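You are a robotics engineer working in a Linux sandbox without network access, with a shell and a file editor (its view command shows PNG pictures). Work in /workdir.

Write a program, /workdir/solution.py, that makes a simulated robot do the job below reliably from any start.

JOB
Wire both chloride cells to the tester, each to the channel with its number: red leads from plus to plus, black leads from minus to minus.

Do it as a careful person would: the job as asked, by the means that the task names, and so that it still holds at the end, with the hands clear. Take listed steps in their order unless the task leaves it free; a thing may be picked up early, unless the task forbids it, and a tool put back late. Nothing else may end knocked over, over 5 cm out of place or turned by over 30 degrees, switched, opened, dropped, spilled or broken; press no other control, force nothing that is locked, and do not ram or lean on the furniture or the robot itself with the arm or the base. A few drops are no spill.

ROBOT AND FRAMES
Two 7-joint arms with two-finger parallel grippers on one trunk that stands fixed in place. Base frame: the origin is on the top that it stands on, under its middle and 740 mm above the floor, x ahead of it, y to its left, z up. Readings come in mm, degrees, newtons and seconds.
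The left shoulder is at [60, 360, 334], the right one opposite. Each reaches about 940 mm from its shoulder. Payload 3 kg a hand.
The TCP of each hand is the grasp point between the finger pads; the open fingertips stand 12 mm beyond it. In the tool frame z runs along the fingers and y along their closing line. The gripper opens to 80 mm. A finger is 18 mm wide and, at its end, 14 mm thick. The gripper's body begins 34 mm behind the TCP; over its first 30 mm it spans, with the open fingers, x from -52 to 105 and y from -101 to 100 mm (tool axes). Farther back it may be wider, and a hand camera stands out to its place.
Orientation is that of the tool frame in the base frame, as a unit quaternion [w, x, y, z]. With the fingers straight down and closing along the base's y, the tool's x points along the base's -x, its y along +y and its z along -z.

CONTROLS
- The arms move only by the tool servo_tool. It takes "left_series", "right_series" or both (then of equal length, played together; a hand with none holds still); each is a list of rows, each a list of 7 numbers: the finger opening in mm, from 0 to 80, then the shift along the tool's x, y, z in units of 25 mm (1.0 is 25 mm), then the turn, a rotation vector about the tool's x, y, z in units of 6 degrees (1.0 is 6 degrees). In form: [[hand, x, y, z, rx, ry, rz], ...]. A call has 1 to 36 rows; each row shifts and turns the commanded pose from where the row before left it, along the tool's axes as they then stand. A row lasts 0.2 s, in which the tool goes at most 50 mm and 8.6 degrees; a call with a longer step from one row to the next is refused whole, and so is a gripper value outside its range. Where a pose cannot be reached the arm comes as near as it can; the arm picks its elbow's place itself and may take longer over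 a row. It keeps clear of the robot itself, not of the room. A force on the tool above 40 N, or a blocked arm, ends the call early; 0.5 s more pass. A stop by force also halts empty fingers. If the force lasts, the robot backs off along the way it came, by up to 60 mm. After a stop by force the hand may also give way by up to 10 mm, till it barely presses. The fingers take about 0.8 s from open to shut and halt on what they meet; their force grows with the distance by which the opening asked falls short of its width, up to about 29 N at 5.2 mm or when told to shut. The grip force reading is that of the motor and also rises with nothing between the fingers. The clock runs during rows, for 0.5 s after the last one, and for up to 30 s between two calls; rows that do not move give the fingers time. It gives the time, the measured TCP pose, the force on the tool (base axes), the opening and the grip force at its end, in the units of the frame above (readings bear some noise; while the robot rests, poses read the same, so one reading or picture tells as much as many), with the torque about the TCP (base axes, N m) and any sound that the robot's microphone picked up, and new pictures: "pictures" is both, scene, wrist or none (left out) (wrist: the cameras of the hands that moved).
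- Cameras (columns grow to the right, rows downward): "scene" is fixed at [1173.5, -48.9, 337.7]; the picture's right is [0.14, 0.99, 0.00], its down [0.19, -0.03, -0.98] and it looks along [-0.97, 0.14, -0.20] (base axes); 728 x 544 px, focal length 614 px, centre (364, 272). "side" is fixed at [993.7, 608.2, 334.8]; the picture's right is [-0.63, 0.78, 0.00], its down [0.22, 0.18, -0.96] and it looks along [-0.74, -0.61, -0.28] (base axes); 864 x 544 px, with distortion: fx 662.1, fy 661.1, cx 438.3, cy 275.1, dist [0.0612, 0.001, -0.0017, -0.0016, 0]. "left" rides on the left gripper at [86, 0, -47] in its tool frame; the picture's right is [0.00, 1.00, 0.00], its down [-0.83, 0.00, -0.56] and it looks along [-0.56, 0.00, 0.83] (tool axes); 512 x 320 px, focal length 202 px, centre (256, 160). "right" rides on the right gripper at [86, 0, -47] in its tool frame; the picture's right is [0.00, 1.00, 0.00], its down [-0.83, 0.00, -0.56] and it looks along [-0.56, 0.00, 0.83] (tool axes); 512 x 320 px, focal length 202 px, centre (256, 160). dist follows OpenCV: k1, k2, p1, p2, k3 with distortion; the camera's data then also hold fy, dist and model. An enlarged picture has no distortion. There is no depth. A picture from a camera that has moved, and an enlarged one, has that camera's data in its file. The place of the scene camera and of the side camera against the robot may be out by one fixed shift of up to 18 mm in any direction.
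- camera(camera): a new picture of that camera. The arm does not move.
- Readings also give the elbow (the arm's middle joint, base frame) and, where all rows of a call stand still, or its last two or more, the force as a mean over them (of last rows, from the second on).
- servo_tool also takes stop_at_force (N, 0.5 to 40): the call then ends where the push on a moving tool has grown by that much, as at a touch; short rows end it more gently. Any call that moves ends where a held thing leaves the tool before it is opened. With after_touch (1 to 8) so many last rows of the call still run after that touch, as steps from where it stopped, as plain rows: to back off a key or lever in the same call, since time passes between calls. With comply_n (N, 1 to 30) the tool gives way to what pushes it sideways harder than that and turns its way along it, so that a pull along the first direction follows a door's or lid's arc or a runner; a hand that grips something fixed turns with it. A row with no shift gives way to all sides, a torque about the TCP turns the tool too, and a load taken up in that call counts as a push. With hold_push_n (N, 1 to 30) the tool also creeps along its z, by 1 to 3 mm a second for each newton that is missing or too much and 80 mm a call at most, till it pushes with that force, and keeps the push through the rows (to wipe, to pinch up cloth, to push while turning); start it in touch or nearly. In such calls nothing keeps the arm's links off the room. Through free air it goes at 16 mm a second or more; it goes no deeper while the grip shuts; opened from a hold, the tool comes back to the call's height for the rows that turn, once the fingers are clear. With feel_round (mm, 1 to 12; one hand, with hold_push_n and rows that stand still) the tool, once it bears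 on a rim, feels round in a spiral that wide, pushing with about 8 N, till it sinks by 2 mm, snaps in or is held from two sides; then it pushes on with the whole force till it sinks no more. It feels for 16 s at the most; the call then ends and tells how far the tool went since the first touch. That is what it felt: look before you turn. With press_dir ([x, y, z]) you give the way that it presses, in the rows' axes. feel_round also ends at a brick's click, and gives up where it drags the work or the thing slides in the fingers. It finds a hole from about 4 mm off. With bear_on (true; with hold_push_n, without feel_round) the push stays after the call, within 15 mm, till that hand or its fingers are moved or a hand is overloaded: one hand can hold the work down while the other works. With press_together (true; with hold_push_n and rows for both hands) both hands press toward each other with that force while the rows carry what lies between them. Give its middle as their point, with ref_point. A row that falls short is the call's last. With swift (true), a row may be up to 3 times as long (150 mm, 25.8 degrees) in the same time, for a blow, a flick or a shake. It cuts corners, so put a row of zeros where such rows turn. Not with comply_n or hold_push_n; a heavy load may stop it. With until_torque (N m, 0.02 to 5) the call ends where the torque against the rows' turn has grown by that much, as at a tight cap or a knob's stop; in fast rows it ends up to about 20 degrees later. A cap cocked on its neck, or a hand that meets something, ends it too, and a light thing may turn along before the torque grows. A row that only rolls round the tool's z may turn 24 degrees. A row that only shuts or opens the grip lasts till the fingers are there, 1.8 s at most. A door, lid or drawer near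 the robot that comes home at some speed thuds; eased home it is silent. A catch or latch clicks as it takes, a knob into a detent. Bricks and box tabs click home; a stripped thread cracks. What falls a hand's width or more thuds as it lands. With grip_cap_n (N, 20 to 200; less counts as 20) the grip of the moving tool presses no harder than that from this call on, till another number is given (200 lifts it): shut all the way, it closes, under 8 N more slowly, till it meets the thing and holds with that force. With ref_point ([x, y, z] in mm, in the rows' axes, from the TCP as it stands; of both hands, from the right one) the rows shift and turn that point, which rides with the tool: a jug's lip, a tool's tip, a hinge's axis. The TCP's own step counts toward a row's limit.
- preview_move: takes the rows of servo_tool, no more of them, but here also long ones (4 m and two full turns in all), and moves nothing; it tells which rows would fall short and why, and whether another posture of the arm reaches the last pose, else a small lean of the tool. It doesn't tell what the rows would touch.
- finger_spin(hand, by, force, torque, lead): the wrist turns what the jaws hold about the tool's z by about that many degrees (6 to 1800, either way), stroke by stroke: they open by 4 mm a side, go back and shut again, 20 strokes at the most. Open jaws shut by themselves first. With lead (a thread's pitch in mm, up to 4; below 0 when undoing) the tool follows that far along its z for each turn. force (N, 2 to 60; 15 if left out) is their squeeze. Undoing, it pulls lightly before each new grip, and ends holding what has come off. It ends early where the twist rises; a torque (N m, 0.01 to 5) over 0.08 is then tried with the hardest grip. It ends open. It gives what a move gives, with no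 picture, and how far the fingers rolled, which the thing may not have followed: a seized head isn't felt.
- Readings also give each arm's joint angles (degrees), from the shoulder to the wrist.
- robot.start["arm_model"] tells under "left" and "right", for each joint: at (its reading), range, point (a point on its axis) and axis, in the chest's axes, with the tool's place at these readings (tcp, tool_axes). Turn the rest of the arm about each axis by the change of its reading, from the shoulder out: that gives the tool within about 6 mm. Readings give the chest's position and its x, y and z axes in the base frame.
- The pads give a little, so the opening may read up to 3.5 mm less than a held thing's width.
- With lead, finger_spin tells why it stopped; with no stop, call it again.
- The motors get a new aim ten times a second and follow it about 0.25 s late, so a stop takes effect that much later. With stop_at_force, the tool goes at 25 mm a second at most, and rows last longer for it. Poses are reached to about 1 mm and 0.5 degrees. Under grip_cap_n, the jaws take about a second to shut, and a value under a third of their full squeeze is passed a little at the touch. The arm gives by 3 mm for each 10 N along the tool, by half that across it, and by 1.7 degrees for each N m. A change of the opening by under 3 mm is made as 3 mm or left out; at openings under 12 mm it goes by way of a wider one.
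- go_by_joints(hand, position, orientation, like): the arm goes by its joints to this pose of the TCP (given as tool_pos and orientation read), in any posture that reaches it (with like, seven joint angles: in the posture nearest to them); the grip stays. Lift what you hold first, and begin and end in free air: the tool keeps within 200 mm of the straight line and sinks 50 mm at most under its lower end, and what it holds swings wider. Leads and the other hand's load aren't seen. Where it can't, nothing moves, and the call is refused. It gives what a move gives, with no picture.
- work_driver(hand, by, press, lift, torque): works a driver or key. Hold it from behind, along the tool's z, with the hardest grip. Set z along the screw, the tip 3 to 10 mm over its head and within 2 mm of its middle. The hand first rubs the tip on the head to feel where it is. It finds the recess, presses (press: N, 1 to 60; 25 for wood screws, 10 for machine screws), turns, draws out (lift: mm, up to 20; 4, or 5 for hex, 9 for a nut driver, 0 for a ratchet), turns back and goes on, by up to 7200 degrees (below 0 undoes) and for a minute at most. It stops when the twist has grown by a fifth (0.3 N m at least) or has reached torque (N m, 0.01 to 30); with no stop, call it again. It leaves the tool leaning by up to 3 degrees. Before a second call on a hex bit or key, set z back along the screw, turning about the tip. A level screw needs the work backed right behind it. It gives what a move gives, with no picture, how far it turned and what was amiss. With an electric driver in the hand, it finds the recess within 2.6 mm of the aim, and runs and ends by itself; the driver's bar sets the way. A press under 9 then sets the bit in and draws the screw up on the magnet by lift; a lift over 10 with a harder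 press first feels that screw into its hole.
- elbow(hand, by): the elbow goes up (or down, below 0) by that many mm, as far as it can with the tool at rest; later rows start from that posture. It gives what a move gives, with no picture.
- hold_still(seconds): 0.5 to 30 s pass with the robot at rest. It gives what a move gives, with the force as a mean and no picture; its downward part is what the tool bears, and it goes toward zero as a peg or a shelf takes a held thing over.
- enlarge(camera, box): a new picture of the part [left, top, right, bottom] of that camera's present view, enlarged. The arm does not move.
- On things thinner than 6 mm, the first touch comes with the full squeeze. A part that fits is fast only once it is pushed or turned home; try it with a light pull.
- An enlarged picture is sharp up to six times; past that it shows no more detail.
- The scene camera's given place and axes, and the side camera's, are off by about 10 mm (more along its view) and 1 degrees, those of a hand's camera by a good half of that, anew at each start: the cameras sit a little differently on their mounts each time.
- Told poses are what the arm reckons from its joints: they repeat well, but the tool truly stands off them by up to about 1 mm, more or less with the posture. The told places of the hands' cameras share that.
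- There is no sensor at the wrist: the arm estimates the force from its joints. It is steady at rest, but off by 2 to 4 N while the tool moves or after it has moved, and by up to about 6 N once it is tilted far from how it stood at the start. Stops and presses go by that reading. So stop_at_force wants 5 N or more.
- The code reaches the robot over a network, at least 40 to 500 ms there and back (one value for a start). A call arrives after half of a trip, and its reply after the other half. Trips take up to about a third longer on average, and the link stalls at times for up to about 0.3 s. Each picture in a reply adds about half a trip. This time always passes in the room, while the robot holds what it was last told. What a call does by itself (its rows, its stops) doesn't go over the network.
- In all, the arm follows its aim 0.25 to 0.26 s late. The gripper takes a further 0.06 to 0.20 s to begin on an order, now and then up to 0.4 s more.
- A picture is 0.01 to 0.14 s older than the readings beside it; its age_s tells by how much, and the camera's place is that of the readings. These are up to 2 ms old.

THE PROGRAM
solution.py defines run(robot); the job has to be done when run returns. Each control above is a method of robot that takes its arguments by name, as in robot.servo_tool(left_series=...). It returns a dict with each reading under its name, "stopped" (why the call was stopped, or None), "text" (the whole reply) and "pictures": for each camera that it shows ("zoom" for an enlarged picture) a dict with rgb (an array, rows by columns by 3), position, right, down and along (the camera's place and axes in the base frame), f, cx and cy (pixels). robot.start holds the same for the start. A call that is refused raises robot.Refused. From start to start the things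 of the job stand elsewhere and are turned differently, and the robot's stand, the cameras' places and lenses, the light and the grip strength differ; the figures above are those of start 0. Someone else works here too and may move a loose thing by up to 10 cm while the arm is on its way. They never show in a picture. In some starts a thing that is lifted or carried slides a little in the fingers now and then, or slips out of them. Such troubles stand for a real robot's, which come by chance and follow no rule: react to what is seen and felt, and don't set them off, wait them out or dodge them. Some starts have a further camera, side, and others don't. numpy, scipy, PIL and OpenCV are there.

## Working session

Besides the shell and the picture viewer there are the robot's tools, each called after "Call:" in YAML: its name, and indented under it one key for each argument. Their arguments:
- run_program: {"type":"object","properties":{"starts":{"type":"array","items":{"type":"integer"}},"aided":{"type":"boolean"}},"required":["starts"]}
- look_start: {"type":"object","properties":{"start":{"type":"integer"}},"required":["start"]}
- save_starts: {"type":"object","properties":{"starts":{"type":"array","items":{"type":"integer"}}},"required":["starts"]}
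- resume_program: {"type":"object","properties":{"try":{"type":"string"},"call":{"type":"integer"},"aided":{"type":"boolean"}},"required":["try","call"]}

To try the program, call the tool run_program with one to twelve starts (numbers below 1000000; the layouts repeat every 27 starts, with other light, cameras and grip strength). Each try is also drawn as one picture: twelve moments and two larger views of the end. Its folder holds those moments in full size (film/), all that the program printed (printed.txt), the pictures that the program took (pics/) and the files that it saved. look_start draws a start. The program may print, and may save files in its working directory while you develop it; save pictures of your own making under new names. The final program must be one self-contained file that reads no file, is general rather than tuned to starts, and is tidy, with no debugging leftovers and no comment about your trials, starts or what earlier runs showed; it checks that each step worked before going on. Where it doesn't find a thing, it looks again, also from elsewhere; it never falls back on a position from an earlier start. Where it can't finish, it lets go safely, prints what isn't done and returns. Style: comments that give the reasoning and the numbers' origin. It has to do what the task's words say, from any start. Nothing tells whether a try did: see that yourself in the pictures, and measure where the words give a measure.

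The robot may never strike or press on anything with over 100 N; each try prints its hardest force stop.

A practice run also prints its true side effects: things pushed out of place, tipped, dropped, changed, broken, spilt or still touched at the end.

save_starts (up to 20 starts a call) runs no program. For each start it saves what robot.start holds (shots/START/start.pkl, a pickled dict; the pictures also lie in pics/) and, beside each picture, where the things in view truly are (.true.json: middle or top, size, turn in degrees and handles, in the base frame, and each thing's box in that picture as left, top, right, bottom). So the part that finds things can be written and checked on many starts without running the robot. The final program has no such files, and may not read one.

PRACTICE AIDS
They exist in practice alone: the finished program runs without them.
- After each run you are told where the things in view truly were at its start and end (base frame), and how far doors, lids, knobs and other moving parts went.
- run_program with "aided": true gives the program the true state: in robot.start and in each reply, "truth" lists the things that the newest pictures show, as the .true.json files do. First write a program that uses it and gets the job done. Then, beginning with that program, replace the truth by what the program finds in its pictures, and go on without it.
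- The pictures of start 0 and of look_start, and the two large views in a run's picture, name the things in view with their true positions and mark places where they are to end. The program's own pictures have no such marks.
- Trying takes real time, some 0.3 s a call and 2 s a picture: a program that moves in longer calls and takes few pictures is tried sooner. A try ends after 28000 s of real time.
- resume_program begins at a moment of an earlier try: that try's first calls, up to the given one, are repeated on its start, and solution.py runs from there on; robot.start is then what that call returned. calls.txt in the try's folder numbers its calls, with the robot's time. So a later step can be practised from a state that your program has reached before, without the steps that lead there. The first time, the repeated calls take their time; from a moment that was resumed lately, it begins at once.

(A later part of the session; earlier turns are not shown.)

```bash
cd /workdir && ls && wc -l src/*.py && cat build.sh && cat src/a_head.py src/b_vision.py
```

```text
build.sh
dev
pics
runs
shots
solution.py
src
start0
tmp
  135 src/a_head.py
  243 src/b_vision.py
  208 src/c_leads.py
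  183 src/d_motion.py
  630 src/e_job.py
 1399 total
#!/bin/bash
cd /workdir
if [ "$1" = final ]; then cat src/*.py > solution.py; else cat src/*.py dev/hooks.py $1 > solution.py; fi
python -c "import solution" && wc -l solution.py; rm -rf __pycache__
"""Wire two chloride cells to the channels of the tester with four banana leads.

The sockets face away from the robot and lie only 45 mm above the bench, so a plug is
picked with the hand leaning back by 40 degrees and is pushed in with the same lean: the
hand's body then stays in front of the housing and its camera passes over the top.
Everything is found with the hand cameras, whose mounts are first calibrated on the
tester, which is bolted down.

Units are mm, degrees and newtons, in the base frame.  The yaw of a housing is the
direction in which its sockets face, and the yaw of a plug points from its pin to its
cord, so that a seated plug has the yaw of its housing.
"""
import itertools
from dataclasses import dataclass

import cv2
import numpy as np
from scipy.ndimage import map_coordinates
from scipy.spatial.transform import Rotation

UP = np.array([0.0, 0.0, 1.0])
COLOURS = ("black", "red")

# The parts' dimensions, measured by triangulation from calibrated hand camera pictures.
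SOCKET_Z = 45.0
DISC_RADIUS = 12.3           # the coloured disc round a socket
PIN = 18.0                   # a plug: pin, cylindrical body, conical boot, then the cord
BODY = 30.0
BOOT = 10.0
BODY_RADIUS = 6.5
BOOT_RADII = (4.45, 3.05)
CORD = 335.0                 # from boot to boot


@dataclass(frozen=True)
class Build:
    """The shape of a housing; sideways measures count from the middle of its face."""
    half_width: float
    depth: float
    height: float
    sockets: tuple           # minus (black) and plus (red) alternate
    label_at: float          # two blue labels, this far to either side
    label_half: float
    label_z: tuple
    digit_at: float          # the number's place, from the middle of its label
    digit_height: float


TESTER = Build(135.0, 110.0, 125.0, (-99.0, -37.0, 37.0, 99.0), 68.0, 50.0, (81.8, 101.7), 39.6, 11.7)
CELL = Build(70.0, 130.0, 130.0, (-47.5, 47.5), 47.5, 22.5, (98.8, 116.8), 15.4, 8.2)


class Trouble(Exception):
    """A step did not work; the caller looks again and tries anew."""


def turn(axis, degrees):
    return Rotation.from_euler(axis, degrees, degrees=True).as_matrix()


def heading(yaw):
    return np.array([np.cos(np.radians(yaw)), np.sin(np.radians(yaw)), 0.0])


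def yaw_of(vector):
    return float(np.degrees(np.arctan2(vector[1], vector[0])))


def wrap(degrees):
    return (degrees + 180.0) % 360.0 - 180.0


def length(vectors):
    return np.linalg.norm(vectors, axis=-1)


def unit(vectors):
    return vectors / np.maximum(length(vectors), 1e-9)[..., None]


def grid(*axes):
    """All combinations of the given coordinates, one point to a row."""
    return np.stack(np.meshgrid(*axes, indexing="ij"), -1).reshape(-1, len(axes)).astype(float)


def corners(low, high):
    return grid(*zip(low, high))


class Housing:
    """The tester or a cell.  Its pose is (x, y, yaw) of the foot of its face's middle."""

    def __init__(self, build, pose):
        self.build = build
        self.pose = np.array(pose, float)

    @property
    def yaw(self):
        return float(self.pose[2])

    @property
    def middle(self):
        return self.place([-self.build.depth / 2, 0.0, 0.0])

    def place(self, local):
        """From (out of the face, sideways, up) to the base frame."""
        c, s = heading(self.yaw)[:2]
        return np.asarray(local, float) @ [[c, s, 0], [-s, c, 0], [0, 0, 1]] + [*self.pose[:2], 0]

    def local(self, points):
        c, s = heading(self.yaw)[:2]
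        return (np.asarray(points, float) - [*self.pose[:2], 0]) @ [[c, -s, 0], [s, c, 0], [0, 0, 1]]

    def socket(self, index):
        return self.place([0.0, self.build.sockets[index], SOCKET_Z])

    def blocks(self):
        """The solid as boxes (low corner, high corner) in its own frame."""
        b = self.build
        shell = ([-b.depth, -b.half_width, 0], [0, b.half_width, b.height])
        if b is TESTER:
            return [shell, ([-95, -160, 0], [-15, 160, 26])]                # with its brackets
        return [shell, ([-122, -78, 8], [-8, 78, 122]), ([-74, -57, 0], [-56, 57, 145])]  # nuts, caps


@dataclass
class Plug:
    colour: str
    front: np.ndarray        # the middle of the body's front face, where the pin begins
    yaw: float
    score: float = 1.0

    def at(self, back):
        """The point on the axis so far behind the front face."""
        return self.front + back * heading(self.yaw)


# ------------------------------------------------------------------------------ pictures

class View:
    """A hand camera's picture, with the camera's told pose corrected for its mount."""

    def __init__(self, picture, mount):
        self.rgb = np.asarray(picture["rgb"], np.float32)
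        self.f = picture["f"]
        self.centre = np.array([picture["cx"], picture["cy"]])
        self.size = np.array(self.rgb.shape[1::-1])
        u, _, vt = np.linalg.svd(np.stack([picture["right"], picture["down"], picture["along"]], 1))
        self.told = np.asarray(picture["position"], float), u @ vt
        self.set_mount(mount)
        # A lens blurs light, not its gamma code, so edges lie true only in linear light.
        # Green is low on red, black and blue alike and high on bench and housings.
        self.light = cv2.GaussianBlur((self.rgb[..., 1] / 255) ** 2.3, (0, 0), 0.7)

    def set_mount(self, mount):
        """mount: the camera's shift and turn from its told pose, in its own axes."""
        position, axes = self.told
        self.position = position + axes @ mount[:3]
        self.axes = axes @ Rotation.from_rotvec(np.radians(mount[3:6])).as_matrix()

    def project(self, points):
        local = (points - self.position) @ self.axes
        return local[..., :2] / np.maximum(local[..., 2:], 1.0) * self.f + self.centre

    def at_height(self, pixels, z):
        """Where the rays through these pixels meet the level z."""
        flat = (np.asarray(pixels, float) - self.centre) / self.f
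        rays = np.concatenate([flat, np.ones_like(flat[..., :1])], -1) @ self.axes.T
        return self.position + rays * (z - self.position[2]) / np.minimum(rays[..., 2:], -1e-3)

    def shows(self, pixels, margin=0.0):
        return np.all((pixels >= margin) & (pixels <= self.size - margin), -1)

    def outline(self, points, tangents, outward):
        """A contour in space as pixels, and its outward normals in the picture."""
        pixels = self.project(points)
        along = unit(self.project(points + 0.1 * tangents) - pixels)
        normals = along[:, ::-1] * [1, -1]
        side = np.sum((self.project(points + 0.1 * outward) - pixels) * normals, 1)
        return self, pixels, normals * np.where(side < 0, -1, 1)[:, None]

    def balanced(self):
        """The picture over its median colour: bench and housings, which fill it, become 1."""
        return self.rgb / np.median(self.rgb[::4, ::4].reshape(-1, 3), 0)


def sample(image, pixels, order=1):
    """Pixel coordinates count from the picture's corner, so centres lie at halves."""
    return map_coordinates(image, [pixels[..., 1] - 0.5, pixels[..., 0] - 0.5], order=order, mode="nearest")


def ramp(values, low, high):
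    return np.clip((values - low) / (high - low), 0, 1)


def excess(a, b):
    """By how much one colour channel exceeds another, whatever the brightness."""
    return (a - b) / (a + b + 0.1)


def find_edges(view, pixels, normals, reach):
    """The steepest step from dark to light along each normal: its offset, and if it is real."""
    step = 0.5
    offsets = np.arange(-reach - 2.0, reach + 2.01, step)
    profiles = sample(view.light, pixels[:, None] + normals[:, None] * offsets[:, None], order=3)
    slopes = np.gradient(profiles, axis=1)
    rows = np.arange(len(pixels))
    best = slopes[:, 4:-4].argmax(1) + 4
    before, peak, after = (slopes[rows, best + k] for k in (-1, 0, 1))
    fraction = 0.5 * (before - after) / np.minimum(before - 2 * peak + after, -1e-9)
    dark, light = profiles[rows, best - 4], profiles[rows, best + 4]
    real = (peak >= before) & (peak >= after) & (light > 1.35 * dark + 0.008) & view.shows(pixels, 3)
    return offsets[best] + step * np.clip(fraction, -1, 1), real


def fit_edges(outlines, guess, spread, reaches, bias=0.0):
    """Fit parameters so that the contours outlines(parameters) lie on the pictures' edges.

    The search narrows over reaches (pixels).  spread tells how far each parameter may well
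    be from its guess.  Cauchy weights discount hidden parts and strange edges.  Returns the
    parameters and each contour point's remaining offset (NaN where no edge was found).
    """
    def pixels(values):
        return np.vstack([outline[1] for outline in outlines(values)])

    guess, spread = np.array(guess, float), np.array(spread, float)
    values = guess.copy()
    for reach in reaches:
        contours = outlines(values)
        offsets, real = map(np.concatenate, zip(*(find_edges(*c, reach) for c in contours)))
        offsets = offsets - bias
        real &= np.isfinite(offsets)
        offsets = np.where(real, offsets, 0.0)
        normals = np.vstack([c[2] for c in contours])
        start = pixels(values)
        slopes = np.stack([np.sum((pixels(values + 0.01 * e) - start) * normals, 1) / 0.01
                           for e in np.eye(len(values))], 1)
        change = np.zeros(len(values))
        for scale in np.geomspace(reach, max(reach / 6, 0.4), 8):
            weights = real / (1 + ((offsets - slopes @ change) / scale) ** 2)
            matrix = slopes.T @ (slopes * weights[:, None]) + np.diag(spread ** -2)
            change = np.linalg.solve(matrix, slopes.T @ (weights * offsets) + (guess - values) / spread ** 2)
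        values = values + change
    return values, np.where(real, offsets - slopes @ change, np.nan)


# ------------------------------------------------------------------------------ housings

def face_outline(view, housing):
    """The contours of the socket discs and the labels on a housing's face."""
    b = housing.build
    angles = np.linspace(0, 2 * np.pi, 32, endpoint=False)
    ring = np.c_[np.cos(angles), np.sin(angles)]
    points = [[side, SOCKET_Z] + DISC_RADIUS * ring for side in b.sockets]
    normals = [ring] * len(b.sockets)
    for middle, sign in itertools.product((-b.label_at, b.label_at), (-1, 1)):
        points.append(grid(middle + np.linspace(-0.85, 0.85, 14) * b.label_half, [b.label_z[sign > 0]]))
        normals.append(np.tile([0, sign], (14, 1)))
        if b is TESTER:          # a cell's labels run right to the edges of its blocks
            points.append(grid([middle + sign * b.label_half], np.mean(b.label_z) + np.linspace(-5, 5, 5)))
            normals.append(np.tile([sign, 0], (5, 1)))
    points, normals = np.vstack(points), np.vstack(normals)
    sideways = heading(housing.yaw + 90)
    return view.outline(housing.place(np.c_[np.zeros(len(points)), points]),
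                        np.outer(normals[:, 0], UP) - np.outer(normals[:, 1], sideways),
                        np.outer(normals[:, 0], sideways) + np.outer(normals[:, 1], UP))


def fit_housing(view, housing, slack):
    """The housing as this picture shows it within about slack mm, or None if it does not."""
    distance = length(housing.place([0, 0, SOCKET_Z]) - view.position)
    reach = max(slack * view.f / distance, 4.0)
    pose, misses = fit_edges(lambda p: [face_outline(view, Housing(housing.build, p))], housing.pose,
                             [slack, slack, slack / 2], [reach, reach * 0.7, reach / 2, 3, 2])
    fitted = Housing(housing.build, pose)
    shown = view.shows(face_outline(view, fitted)[1], 3)
    matched = np.abs(misses) < 1.0
    # A seated plug and its cord may hide a third of a disc, so half of the contour will do.
    return fitted if matched.sum() >= max(20, 0.5 * shown.sum()) else None


def face_pattern(build):
    """Points on a face by the colour that they must have."""
    label = np.vstack([grid([0], m + np.linspace(-0.85, 0.85, 7) * build.label_half,
                            np.mean(build.label_z) + np.array([-6, 0, 6]))
                       for m in (-build.label_at, build.label_at)])
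    black, red = (grid([0], np.add.outer(build.sockets[k::2], [-7, 7]).ravel(), SOCKET_Z + np.array([-3, 4]))
                  for k in (0, 1))
    plain = grid([0], np.add.outer(build.sockets, [-18, 18]).ravel(), [SOCKET_Z - 10, SOCKET_Z + 10])
    return {"left label": label[:21], "right label": label[21:], "black": black, "red": red, "plain": plain}


def find_housings(view):
    """All housings whose face the picture shows, roughly, each with a score up to 1.

    Each blue patch is tried as a label and each red one as a plus socket, of either build
    and at every yaw.  The trial heights allow for a camera up to 20 mm off its told place.
    """
    r, g, b = cv2.split(cv2.GaussianBlur(view.balanced(), (0, 0), 0.6))
    # From afar the white lettering runs into the labels and leaves them a pale blue.
    blue = cv2.morphologyEx(ramp(excess(b, r), 0.06, 0.14), cv2.MORPH_CLOSE, np.ones((5, 5)))
    red = ramp(excess(r, g), 0.1, 0.3)
    dark = ramp(g / (cv2.dilate(g, np.ones((15, 15))) + 0.01), 0.7, 0.45)
    colours = {"left label": blue, "right label": blue, "red": red,
               "black": dark * (1 - red), "plain": (1 - dark) * (1 - red) * (1 - blue)}
    found = []
    for build in (TESTER, CELL):
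        pattern = face_pattern(build)
        for mask, places, z in ((blue, (-build.label_at, build.label_at), np.mean(build.label_z)),
                                (red, build.sockets[1::2], SOCKET_Z)):
            _, _, stats, centres = cv2.connectedComponentsWithStats((mask > 0.5).astype(np.uint8))
            yaws, sides, lifts = grid(np.arange(-70, 71, 2.5), places, np.arange(-18, 19, 6)).T
            sideways = np.c_[-np.sin(np.radians(yaws)), np.cos(np.radians(yaws)), 0 * yaws]
            for centre in centres[1:][stats[1:, cv2.CC_STAT_AREA] > 25] + 0.5:
                feet = view.at_height(centre, (z + lifts)[:, None]) - sides[:, None] * sideways - z * UP
                shares = []
                for name, points in pattern.items():
                    pixels = view.project(feet[:, None] + points[:, 1:2] * sideways[:, None] + points[:, 2:] * UP)
                    shares.append(np.mean(sample(colours[name], pixels) * view.shows(pixels), 1))
                scores = (np.mean(shares, 0) + np.min(shares, 0)) / 2 - np.abs(lifts) / 1000
                best = scores.argmax()
                # The trial height stood for the camera's error: go back to the true height.
                foot = view.at_height(view.project(feet[best] + z * UP), z)
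                if scores[best] > 0.65:
                    found.append((float(scores[best]), Housing(build, [*foot[:2], yaws[best]])))
    return distinct(found)


def distinct(scored):
    """The best of each group of housings that stand in one place."""
    kept = []
    for score, housing in sorted(scored, key=lambda item: -item[0]):
        if all(length(housing.pose[:2] - other.pose[:2]) > 110 for _, other in kept):
            kept.append((score, housing))
    return kept


def calibrate(views, tester):
    """A camera's mount and the tester's pose, from pictures of its face from several sides."""
    def outlines(values):
        for view in views:
            view.set_mount(values[:6])
        return [face_outline(view, Housing(TESTER, values[6:])) for view in views]

    best = None
    for along in (0.0, 12.0, -12.0):     # a mount is worst along the line of sight
        values, misses = fit_edges(outlines, [0, 0, along, 0, 0, 0, *tester.pose],
                                   [8, 8, 12, 1, 1, 1, 30, 30, 5], [20, 16, 12, 8, 5, 3, 2])
        share = np.mean(np.abs(misses) < 1.0)
        if best is None or share > best[0]:
            best = share, values
    share, values = best
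    if share < 0.6:
        raise Trouble("the tester's face does not fit the calibration pictures")
    outlines(values)
    return values[:6], Housing(TESTER, values[6:])


# The strokes of a bold 1 and 2, in units of the digit's height from its middle (y downward).
GLYPHS = (([(-0.24, -0.26), (0.02, -0.42), (0.02, 0.42)], [(-0.24, 0.43), (0.25, 0.43)]),
          ([(-0.23, -0.26), (-0.15, -0.39), (0.0, -0.43), (0.15, -0.39), (0.22, -0.24), (0.15, -0.06),
            (-0.13, 0.18), (-0.25, 0.42), (0.26, 0.42)],))


def looks_like_two(view, housing, side):
    """Above 0 if the label on this side (-1 or 1) ends in a 2, below 0 if in a 1."""
    b = housing.build
    scale = 40               # samples to the digit's height
    sideways = side * b.label_at + b.digit_at + np.arange(-24, 25) * b.digit_height / scale
    heights = np.mean(b.label_z) - np.arange(-30, 31) * b.digit_height / scale
    patch = sample(view.rgb[..., 0], view.project(housing.place(grid([0], sideways, heights))))
    patch = patch.reshape(len(sideways), len(heights)).T.astype(np.float32)
    matches = []
    for strokes in GLYPHS:
        ink = np.zeros((47, 35), np.float32)
        cv2.polylines(ink, [np.int32(np.round(np.array(s) * scale + [17, 23])) for s in strokes], False, 1.0, 6)
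        matches.append(cv2.matchTemplate(patch, cv2.GaussianBlur(ink, (0, 0), 2.5), cv2.TM_CCOEFF_NORMED).max())
    return matches[1] - matches[0]
```

```bash
cd /workdir && cat src/c_leads.py src/d_motion.py
```

```text
# --------------------------------------------------------------------------------- leads

FLANKS, FRONT_RIM, REAR_RIM = slice(0, 60), slice(60, 72), slice(72, 80)     # of plug_outline


def plug_outline(view, front, yaw, pitch=0.0):
    """A plug's silhouette: the flanks of body and boot, and the body's two rims."""
    axis = heading(yaw) * np.cos(np.radians(pitch)) + UP * np.sin(np.radians(pitch))
    camera_back = (view.position - front) @ axis
    towards = view.position - front - camera_back * axis
    distance, towards = length(towards), unit(towards)
    across = np.cross(axis, towards)
    on_boot = np.linspace(0.3, 0.85, 6)
    backs = np.r_[np.linspace(1.5, BODY - 2, 24), BODY + BOOT * on_boot]
    radii = np.r_[np.full(24, BODY_RADIUS), np.interp(on_boot, [0, 1], BOOT_RADII)][:, None]
    points, tangents, outward = [], [], []
    for side in (-1, 1):
        rim = radii / distance * towards + side * np.sqrt(1 - (radii / distance) ** 2) * across
        points.append(front + backs[:, None] * axis + radii * rim)
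        tangents.append(np.tile(axis, (len(backs), 1)))
        outward.append(np.tile(side * across, (len(backs), 1)))
    # Of an end face, the far rim borders on the background if the face is in view.  Pin
    # and boot cover the middle of the rims.
    for back, way, shares in ((0.0, -1, np.linspace(0.45, 0.8, 6)), (BODY, 1, np.linspace(0.76, 0.9, 4))):
        shares = np.r_[-shares, shares][:, None]
        near = np.sign((back - camera_back) * way)
        rim = shares * across + near * np.sqrt(1 - shares ** 2) * towards
        points.append(front + back * axis + BODY_RADIUS * rim)
        tangents.append(np.cross(axis, rim))
        outward.append(np.tile(way * axis, (len(shares), 1)))
    return view.outline(np.vstack(points), np.vstack(tangents), np.vstack(outward))


def colour_at(view, plug):
    """The colour of the plug's body, or None if nothing dark or red is there."""
    pixels = view.project(np.array([plug.at(back) for back in np.linspace(3, 15, 7)]))
    flanks = view.project(np.array([plug.at(4.0) + side * heading(plug.yaw + 90) for side in (-12, 12)]))
    r, g, _ = (np.median(sample(channel, pixels)) for channel in cv2.split(view.rgb / 255))
    if excess(r, g) > 0.2:
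        return "red"
    return "black" if g < 0.85 * sample(view.rgb[..., 1] / 255, flanks).max() else None


def fit_plug(view, plug, slack, shown=1.0):
    """The plug as this picture shows it within slack mm at the same height, or None."""
    height = plug.front[2]
    reach = max(slack * view.f / length(plug.front - view.position), 4.0)
    # The middle, not the front, is fitted, so that place and yaw are independent.
    def placed(values):
        return np.array([*values[:2], height]) - BODY / 2 * heading(values[2]), values[2]

    values, misses = fit_edges(lambda v: [plug_outline(view, *placed(v))], [*plug.at(BODY / 2)[:2], plug.yaw],
                               [slack, slack, 3 * slack], [reach, reach * 0.7, reach / 2, reach / 3, 3, 2.5])
    fitted = Plug(plug.colour, *placed(values))
    matched = np.abs(misses) < 1.5
    flanks, rim = matched[FLANKS].mean(), matched[FRONT_RIM].mean()
    return fitted if flanks > 0.45 * shown and rim > 0.3 and colour_at(view, fitted) == plug.colour else None


def fit_held(view, plug):
    """The pin tip of a held plug with height and pitch left free, to tell if it has slid."""
    def outlines(v):
        return [plug_outline(view, v[:3], v[3], v[4])]

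    values, misses = fit_edges(outlines, [*plug.front, plug.yaw, 0], [3, 3, 3, 3, 5], [12, 8, 5, 3, 2.5])
    return values, np.mean(np.abs(misses) < 1.5)


def gap_at(view, seated):
    """How far the plug in a socket stands proud of the pose seated, or None if none is there.

    The front rim is lost against the disc of the same colour, so the rear rim is sought.
    """
    gaps = np.arange(-3.0, PIN, 0.25)
    contrasts = []
    for gap in gaps:
        _, pixels, normals = plug_outline(view, seated.at(gap), seated.yaw)
        step = 0.8 * view.f / length(seated.front - view.position) * normals[REAR_RIM]
        inside, outside = (sample(view.light, pixels[REAR_RIM] + way * step) for way in (-1, 1))
        contrasts.append(np.mean((outside - inside) / (outside + inside + 0.01)))
    gap = float(gaps[np.argmax(contrasts)])
    there = colour_at(view, Plug(seated.colour, seated.at(gap + 12), seated.yaw)) == seated.colour
    return gap if there and max(contrasts) > 0.15 else None


class BenchMap:
    """Pictures laid flat on the bench, a millimetre to a pixel, as red and black ink."""
    LEVEL = 5.0              # between the axes of a lying cord and a lying plug
    ORIGIN = np.array([130.0, -760.0])
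    SIZE = (640, 1520)       # all that the hands can reach in front of the arms' bases
    STEP = 5.0               # of a traced cord

    def __init__(self):
        self.views = []
        self.detail, self.seen = np.zeros((2, *self.SIZE), np.float32)
        self.ink = dict(zip(COLOURS, np.zeros((2, *self.SIZE), np.float32)))

    @staticmethod
    def detail_of(view, points):
        """Pixels to the millimetre, less for a slanting ray, which shows cords too thick."""
        return view.f * view.position[2] ** 2 / length(points - view.position) ** 3

    def add(self, view, hidden):
        """Take over what this picture shows best; hidden lists convex solids by their corners."""
        points = grid(*(o + np.arange(n) + 0.5 for o, n in zip(self.ORIGIN, self.SIZE)), [self.LEVEL])
        points = points.reshape(*self.SIZE, 3)
        pixels = view.project(points)
        free = np.ones(view.rgb.shape[:2], np.uint8)
        for corners in hidden:
            hull = cv2.convexHull(view.project(corners).clip(-5000, 5000).astype(np.int32))
            cv2.fillConvexPoly(free, hull, 0)
        detail = self.detail_of(view, points) * sample(free, pixels, 0) * view.shows(pixels, 1)
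        sharp = cv2.GaussianBlur(view.balanced(), (0, 0), 0.5 * view.f / view.position[2])
        flat = cv2.remap(sharp, (pixels - 0.5).astype(np.float32), None, cv2.INTER_CUBIC,
                         borderMode=cv2.BORDER_REPLICATE)
        # Closing with a square wider than two plugs leaves the bare bench and its broad shadows.
        bare = cv2.morphologyEx(cv2.GaussianBlur(flat[..., 1], (0, 0), 2), cv2.MORPH_CLOSE, np.ones((33, 33)))
        r, g, _ = cv2.split(flat / np.maximum(bare, 0.15)[..., None])
        # Against the bench, red has an excess of 0.5, black a green of 0.3 and shadow of 0.75.
        inks = {"red": ramp(excess(r, g), 0.12, 0.34), "black": ramp(g, 0.72, 0.52) * ramp(excess(r, g), 0.16, 0.08)}
        better = detail > self.detail
        for colour, ink in inks.items():     # closing fills the streak of gloss on a plug
            self.ink[colour][better] = cv2.morphologyEx(ink, cv2.MORPH_CLOSE, np.ones((3, 3)))[better]
        self.detail[better], self.seen[better] = detail[better], 1
        self.views.append(view)

    def value(self, image, points):
        return sample(image, (points[..., :2] - self.ORIGIN)[..., ::-1])

    def clutter(self, point, yaw, backs, sides):
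        """The area in square millimetres that leads cover of a rectangle along a plug."""
        points = point[:2] + grid(np.arange(*backs), np.arange(*sides)) @ turn("z", yaw)[:2, :2].T
        return sum(float(self.value(ink, points).sum()) for ink in self.ink.values())

    def plugs(self, colour):
        """The lying plugs of this colour, the clearest first."""
        ink = self.ink[colour]
        # Points as (behind the body's middle, sideways), with the ink due there and a weight:
        # both halves of the body and the boot are inked; beside them and ahead nothing is.
        parts = ((grid([-12, -8, -4, 0], [-4.5, 0, 4.5]), 1, 2), (grid([0, 4, 8, 12], [-4.5, 0, 4.5]), 1, 2),
                 (grid([18, 22, 26, 30], [0]), 1, 1), (grid(np.arange(-12, 13, 6), [-11, 11]), 0, 1.5),
                 (grid([24, 28], [-7, 7]), 0, 0.7), (grid([-19, -22], [-5, 5]), 0, 1),
                 (grid([-38, -42, -46], [-2, 0, 2]), 0, 0.7))
        whole = cv2.erode(self.seen, np.ones((15, 15)))
        middles = np.argwhere((cv2.blur(ink, (9, 9)) * whole)[::2, ::2] > 0.55) * 2 + self.ORIGIN + 0.5
        yaws = np.arange(-180, 180, 6)
        scores = np.zeros((len(middles), len(yaws)))
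        for (column, yaw), (points, due, weight) in itertools.product(enumerate(yaws), parts):
            places = middles[:, None] + points @ turn("z", yaw)[:2, :2].T
            fits = (1 - np.abs(self.value(ink, places) - due)) * (0.5 + 0.5 * self.value(self.seen, places))
            scores[:, column] += weight * fits.mean(1) / sum(part[2] for part in parts)
        plugs = []
        for row in np.argsort(-scores.max(1)):
            yaw, score = float(yaws[scores[row].argmax()]), scores[row].max()
            plug = Plug(colour, np.array([*middles[row], BODY_RADIUS]) - BODY / 2 * heading(yaw), yaw, score)
            if score > 0.76 and all(length(plug.at(b) - other.at(a)) > 10 for other in plugs
                                    for a in (5, 15, 25, 35) for b in (10, 20)):
                plugs.append(plug)
        return plugs

    def follow(self, plug):
        """Beam search along the first half of a plug's cord: paths, end headings and costs."""
        # A seated plug is above the bench and shows on the map where the ray through it lands.
        view = max(self.views, key=lambda v: self.detail_of(v, plug.at(BODY) * [1, 1, 0]))
        boot, beyond = (view.at_height(view.project(plug.at(BODY + BOOT + d)), self.LEVEL) for d in (0, 5))
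        bends = np.array([-20, -11, -5, 0, 5, 11, 20])
        paths, yaws, costs = boot[None, None, :2], np.array([yaw_of(beyond - boot)]), np.zeros(1)
        ink = cv2.GaussianBlur(self.ink[plug.colour], (0, 0), 1.0)
        for _ in range(round(CORD / 2 / self.STEP)):
            parents = np.repeat(np.arange(len(yaws)), len(bends))
            bend = np.tile(bends, len(yaws))
            yaws = yaws[parents] + bend
            ends = paths[parents, -1] + self.STEP * np.c_[np.cos(np.radians(yaws)), np.sin(np.radians(yaws))]
            blank = 1 - np.minimum(1.8 * self.value(ink, ends), 1)
            # A hidden stretch is neither for nor against a path.
            costs = costs[parents] + np.where(self.value(self.seen, ends) > 0.5, blank, 0.3) + (bend / 35) ** 2
            order = np.argsort(costs)
            cells = np.c_[ends / 2.5, yaws / 10][order].round().astype(int) @ [1 << 24, 1 << 12, 1]
            keep = order[np.sort(np.unique(cells, return_index=True)[1])[:700]]
            paths = np.concatenate([paths[parents[keep]], ends[keep, None]], 1)
            yaws, costs = yaws[keep], costs[keep]
        return paths, yaws, costs

    def pairs(self, plugs):
        """Which of these plugs (of one colour) share a cord, as pairs of indices.

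        Two traced halves are one cord if they meet head on.  The cost counts steps without
        ink: a cord in full view has under 10, two strange halves have 30 and more.
        """
        halves = [self.follow(plug) for plug in plugs]
        joins = []
        for i, j in itertools.combinations(range(len(plugs)), 2):
            (paths_a, yaws_a, costs_a), (paths_b, yaws_b, costs_b) = halves[i], halves[j]
            gap = paths_b[None, :, -1] - paths_a[:, None, -1]
            ahead = np.c_[np.cos(np.radians(yaws_a)), np.sin(np.radians(yaws_a))][:, None]
            along = np.sum(gap * ahead, -1)
            aside = length(gap - along[..., None] * ahead)
            kink = wrap(yaws_b[None] - yaws_a[:, None] + 180)
            misfit = np.sqrt((along / 10) ** 2 + (aside / 5) ** 2 + (kink / 20) ** 2)
            joins.append((float(np.min(costs_a[:, None] + costs_b[None] + misfit)), i, j))
        self.joins = sorted(joins)
        pairs = []
        for cost, i, j in sorted(joins):
            if cost < 19 and not any({i, j} & set(pair) for pair in pairs):
                pairs.append((i, j))
        return pairs


# -------------------------------------------------------------------------------- motion

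# A lying plug can be taken with up to 45 degrees of lean before the hand's body meets the
# bench, and the camera clears the housings at a socket from 30 degrees on.
LEAN = 40.0
TRAVEL_Z = 74.0              # the TCP's height at which fingers and plug pass over seated plugs
CAMERA = np.array([86.0, 0.0, -47.0])        # in the tool frame; close enough to aim with
CAMERA_TILT = 34.0           # the line of sight from the tool's z, toward the fingers


@dataclass
class Pose:
    """A hand pose.  At yaw 0 the fingers close along y, and a lean points them at the robot."""
    position: np.ndarray
    yaw: float
    lean: float = LEAN

    @classmethod
    def with_camera_at(cls, position, yaw, lean):
        pose = cls(np.array(position, float), yaw, lean)
        return pose.moved(-pose.axes @ CAMERA)

    @classmethod
    def pinching(cls, point, yaw, lean=LEAN):
        """With the fingertips' lowest edge on the bench at this point."""
        pose = cls(np.array([*point[:2], 0.0]), yaw, lean)
        return pose.moved(-pose.axes @ [-9.0 if lean > 0 else 0.0, 0.0, 12.0])

    @property
    def axes(self):
        return turn("z", self.yaw) @ turn("y", self.lean) @ np.diag([-1.0, 1.0, -1.0])

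    def place(self, local):
        return self.position + local @ self.axes.T

    def moved(self, shift):
        return Pose(self.position + shift, self.yaw, self.lean)

    def raised_to(self, z):
        return self.moved(UP * max(z - self.position[2], 0.0))

    def steps_to(self, goal, step, angle=7.0):
        shift, yaw, lean = goal.position - self.position, goal.yaw - self.yaw, goal.lean - self.lean
        count = int(np.ceil(max(length(shift) / step, np.hypot(yaw, lean) / angle, 1)))
        return [Pose(self.position + k * shift, self.yaw + k * yaw, self.lean + k * lean)
                for k in np.arange(1, count + 1) / count]


def surface(low, high):
    """Points on the faces of a box, at most 12 mm apart."""
    points = grid(*(np.linspace(a, b, int(np.ceil(abs(b - a) / 12)) + 1) for a, b in zip(low, high)))
    return points[np.any(np.isclose(points, low) | np.isclose(points, high), 1)]


# Boxes round the hand in the tool frame, within the given span: the body's narrow and wide
# part, the box on its back, the camera with its bracket, and the wrist.
HAND = np.vstack([surface(*box) for box in (
    ([-21, -102, -60], [21, 102, -34]), ([-31, -102, -105], [31, 102, -60]), ([-54, -18, -84], [-31, 18, -46]),
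    ([68, -24, -85], [105, 24, -52]), ([31, -24, -110], [85, 24, -80]), ([-55, -55, -210], [55, 55, -105]))])
FINGER = np.vstack([surface([-9, 0, -10], [9, 14, 12]), surface([-10, 0, -34], [10, 27, -10])])


def hand_points(opening):
    finger = FINGER + [0, opening / 2, 0]
    return np.vstack([HAND, finger, finger * [1, -1, 1]])


def clearance(points, obstacles):
    """The least distance from these points to any (housing, boxes in its frame)."""
    least = np.inf
    for housing, boxes in obstacles:
        local = housing.local(points)
        for low, high in boxes:
            least = min(least, length(np.maximum(np.maximum(low - local, local - high), 0)).min())
    return least


class Arm:
    """One arm with its camera; side is 1 for the left and -1 for the right."""

    def __init__(self, robot, name, side):
        self.robot, self.name, self.side = robot, name, side
        self.reading = robot.start
        self.mount = np.zeros(6)
        self.opening = 80.0
        self.parking = Pose(np.array([430.0, side * 560.0, 290.0]), 0.0)

    def read(self, quantity):
        return np.array(self.reading[f"{self.name}_{quantity}"], float)

    @property
    def axes(self):
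        return Rotation.from_quat(np.roll(self.read("orientation"), -1)).as_matrix()

    @property
    def pose(self):
        x, y, z = self.axes.T
        return Pose(self.read("tool_pos"), wrap(yaw_of(y) - 90), float(np.degrees(np.arctan2(x[2], -z[2]))))

    @property
    def width(self):
        return float(self.read("gripper_width"))

    def spare_reach(self, pose):
        """How far inside the arm's range a pose lies.

        From the arm model: the last joint's axis is 207 mm behind the TCP and 88 mm beside
        the wrist's centre, which can be 260 to 700 mm from the shoulder.
        """
        arm = pose.place(np.array([0, 0, -207.0])) - [60, self.side * 360, 334]
        along = arm @ pose.axes[:, 2]
        distance = np.hypot(along, np.sqrt(arm @ arm - along ** 2) - 88)
        return min(700 - distance, distance - 260)

    def call(self, control, **arguments):
        try:
            return control(**arguments)
        except self.robot.Refused as refusal:
            raise Trouble(f"a call was refused: {refusal}") from refusal

    def play(self, rows, **options):
        """Rows of shift and turn; tells why they were stopped, if they were."""
        series = [[self.opening, *map(float, row)] for row in rows]
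        self.reading = self.call(self.robot.servo_tool, **{f"{self.name}_series": series}, **options)
        return self.reading["stopped"]

    def rows_through(self, goals, step):
        """Rows from the measured pose, so that what the last move fell short is made good."""
        pose, axes, rows = self.pose, self.axes, []
        for goal in goals:
            for following in pose.steps_to(goal, step):
                rows.append([*(following.position - pose.position) @ axes / 25,
                             *Rotation.from_matrix(axes.T @ following.axes).as_rotvec(degrees=True) / 6])
                pose, axes = following, following.axes
        return rows

    def move(self, *goals, step=40.0):
        """Through free air, step mm to a row."""
        rows = self.rows_through(goals, step)
        for first in range(0, len(rows), 36):
            stopped = self.play(rows[first:first + 36])
            if stopped:
                raise Trouble(f"the {self.name} hand was stopped: {stopped}")
        if length(self.pose.position - goals[-1].position) > 12:
            raise Trouble(f"the {self.name} hand fell short of its goal")

    def settle(self, goal, tolerance=0.4):
        """Go to a pose close by and make good what friction in the joints holds back."""
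        for _ in range(3):
            if self.play(self.rows_through([goal], 10.0) + [[0] * 6]):
                raise Trouble(f"the {self.name} hand met something")
            if length(self.pose.position - goal.position) < tolerance:
                break

    def nudge(self, shift, step, force=None):
        """Shift the commanded pose, which keeps up a push; true if a force ended the move."""
        count = int(np.ceil(length(shift) / step))
        options = {"stop_at_force": force} if force else {}
        return bool(self.play([[*shift @ self.axes / 25 / count, 0, 0, 0]] * count, **options))

    def grip(self, opening):
        self.opening = float(opening)
        self.play([[0] * 6] * 3)

    def look(self, at=None, zoom=1.0):
        """A picture, enlarged round a point if one is given."""
        if at is None:
            return View(self.call(self.robot.camera, camera=self.name)["pictures"][self.name], self.mount)
        picture = self.robot.start["pictures"][self.name]
        size = np.array(picture["rgb"].shape[1::-1])
        right, down, along = (self.axes @ turn("y", -CAMERA_TILT) @ turn("z", 90)).T
        ray = at - self.pose.position - self.axes @ (CAMERA + turn("y", -CAMERA_TILT) @ turn("z", 90) @ self.mount[:3])
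        half = size / 2 / zoom
        middle = np.clip(size / 2 + picture["f"] * np.array([ray @ right, ray @ down]) / (ray @ along), half, size - half)
        box = [int(v) for v in (*(middle - half), *(middle + half))]
        return View(self.call(self.robot.enlarge, camera=self.name, box=box)["pictures"]["zoom"], self.mount)

    def finger_shadows(self):
        """Solids that safely cover the fingers, to mask them in a picture."""
        inner = self.width / 2
        return [self.pose.place(corners([-12, side * (inner - 4), -34], [12, side * (inner + 30), 15])) for side in (-1, 1)]
```

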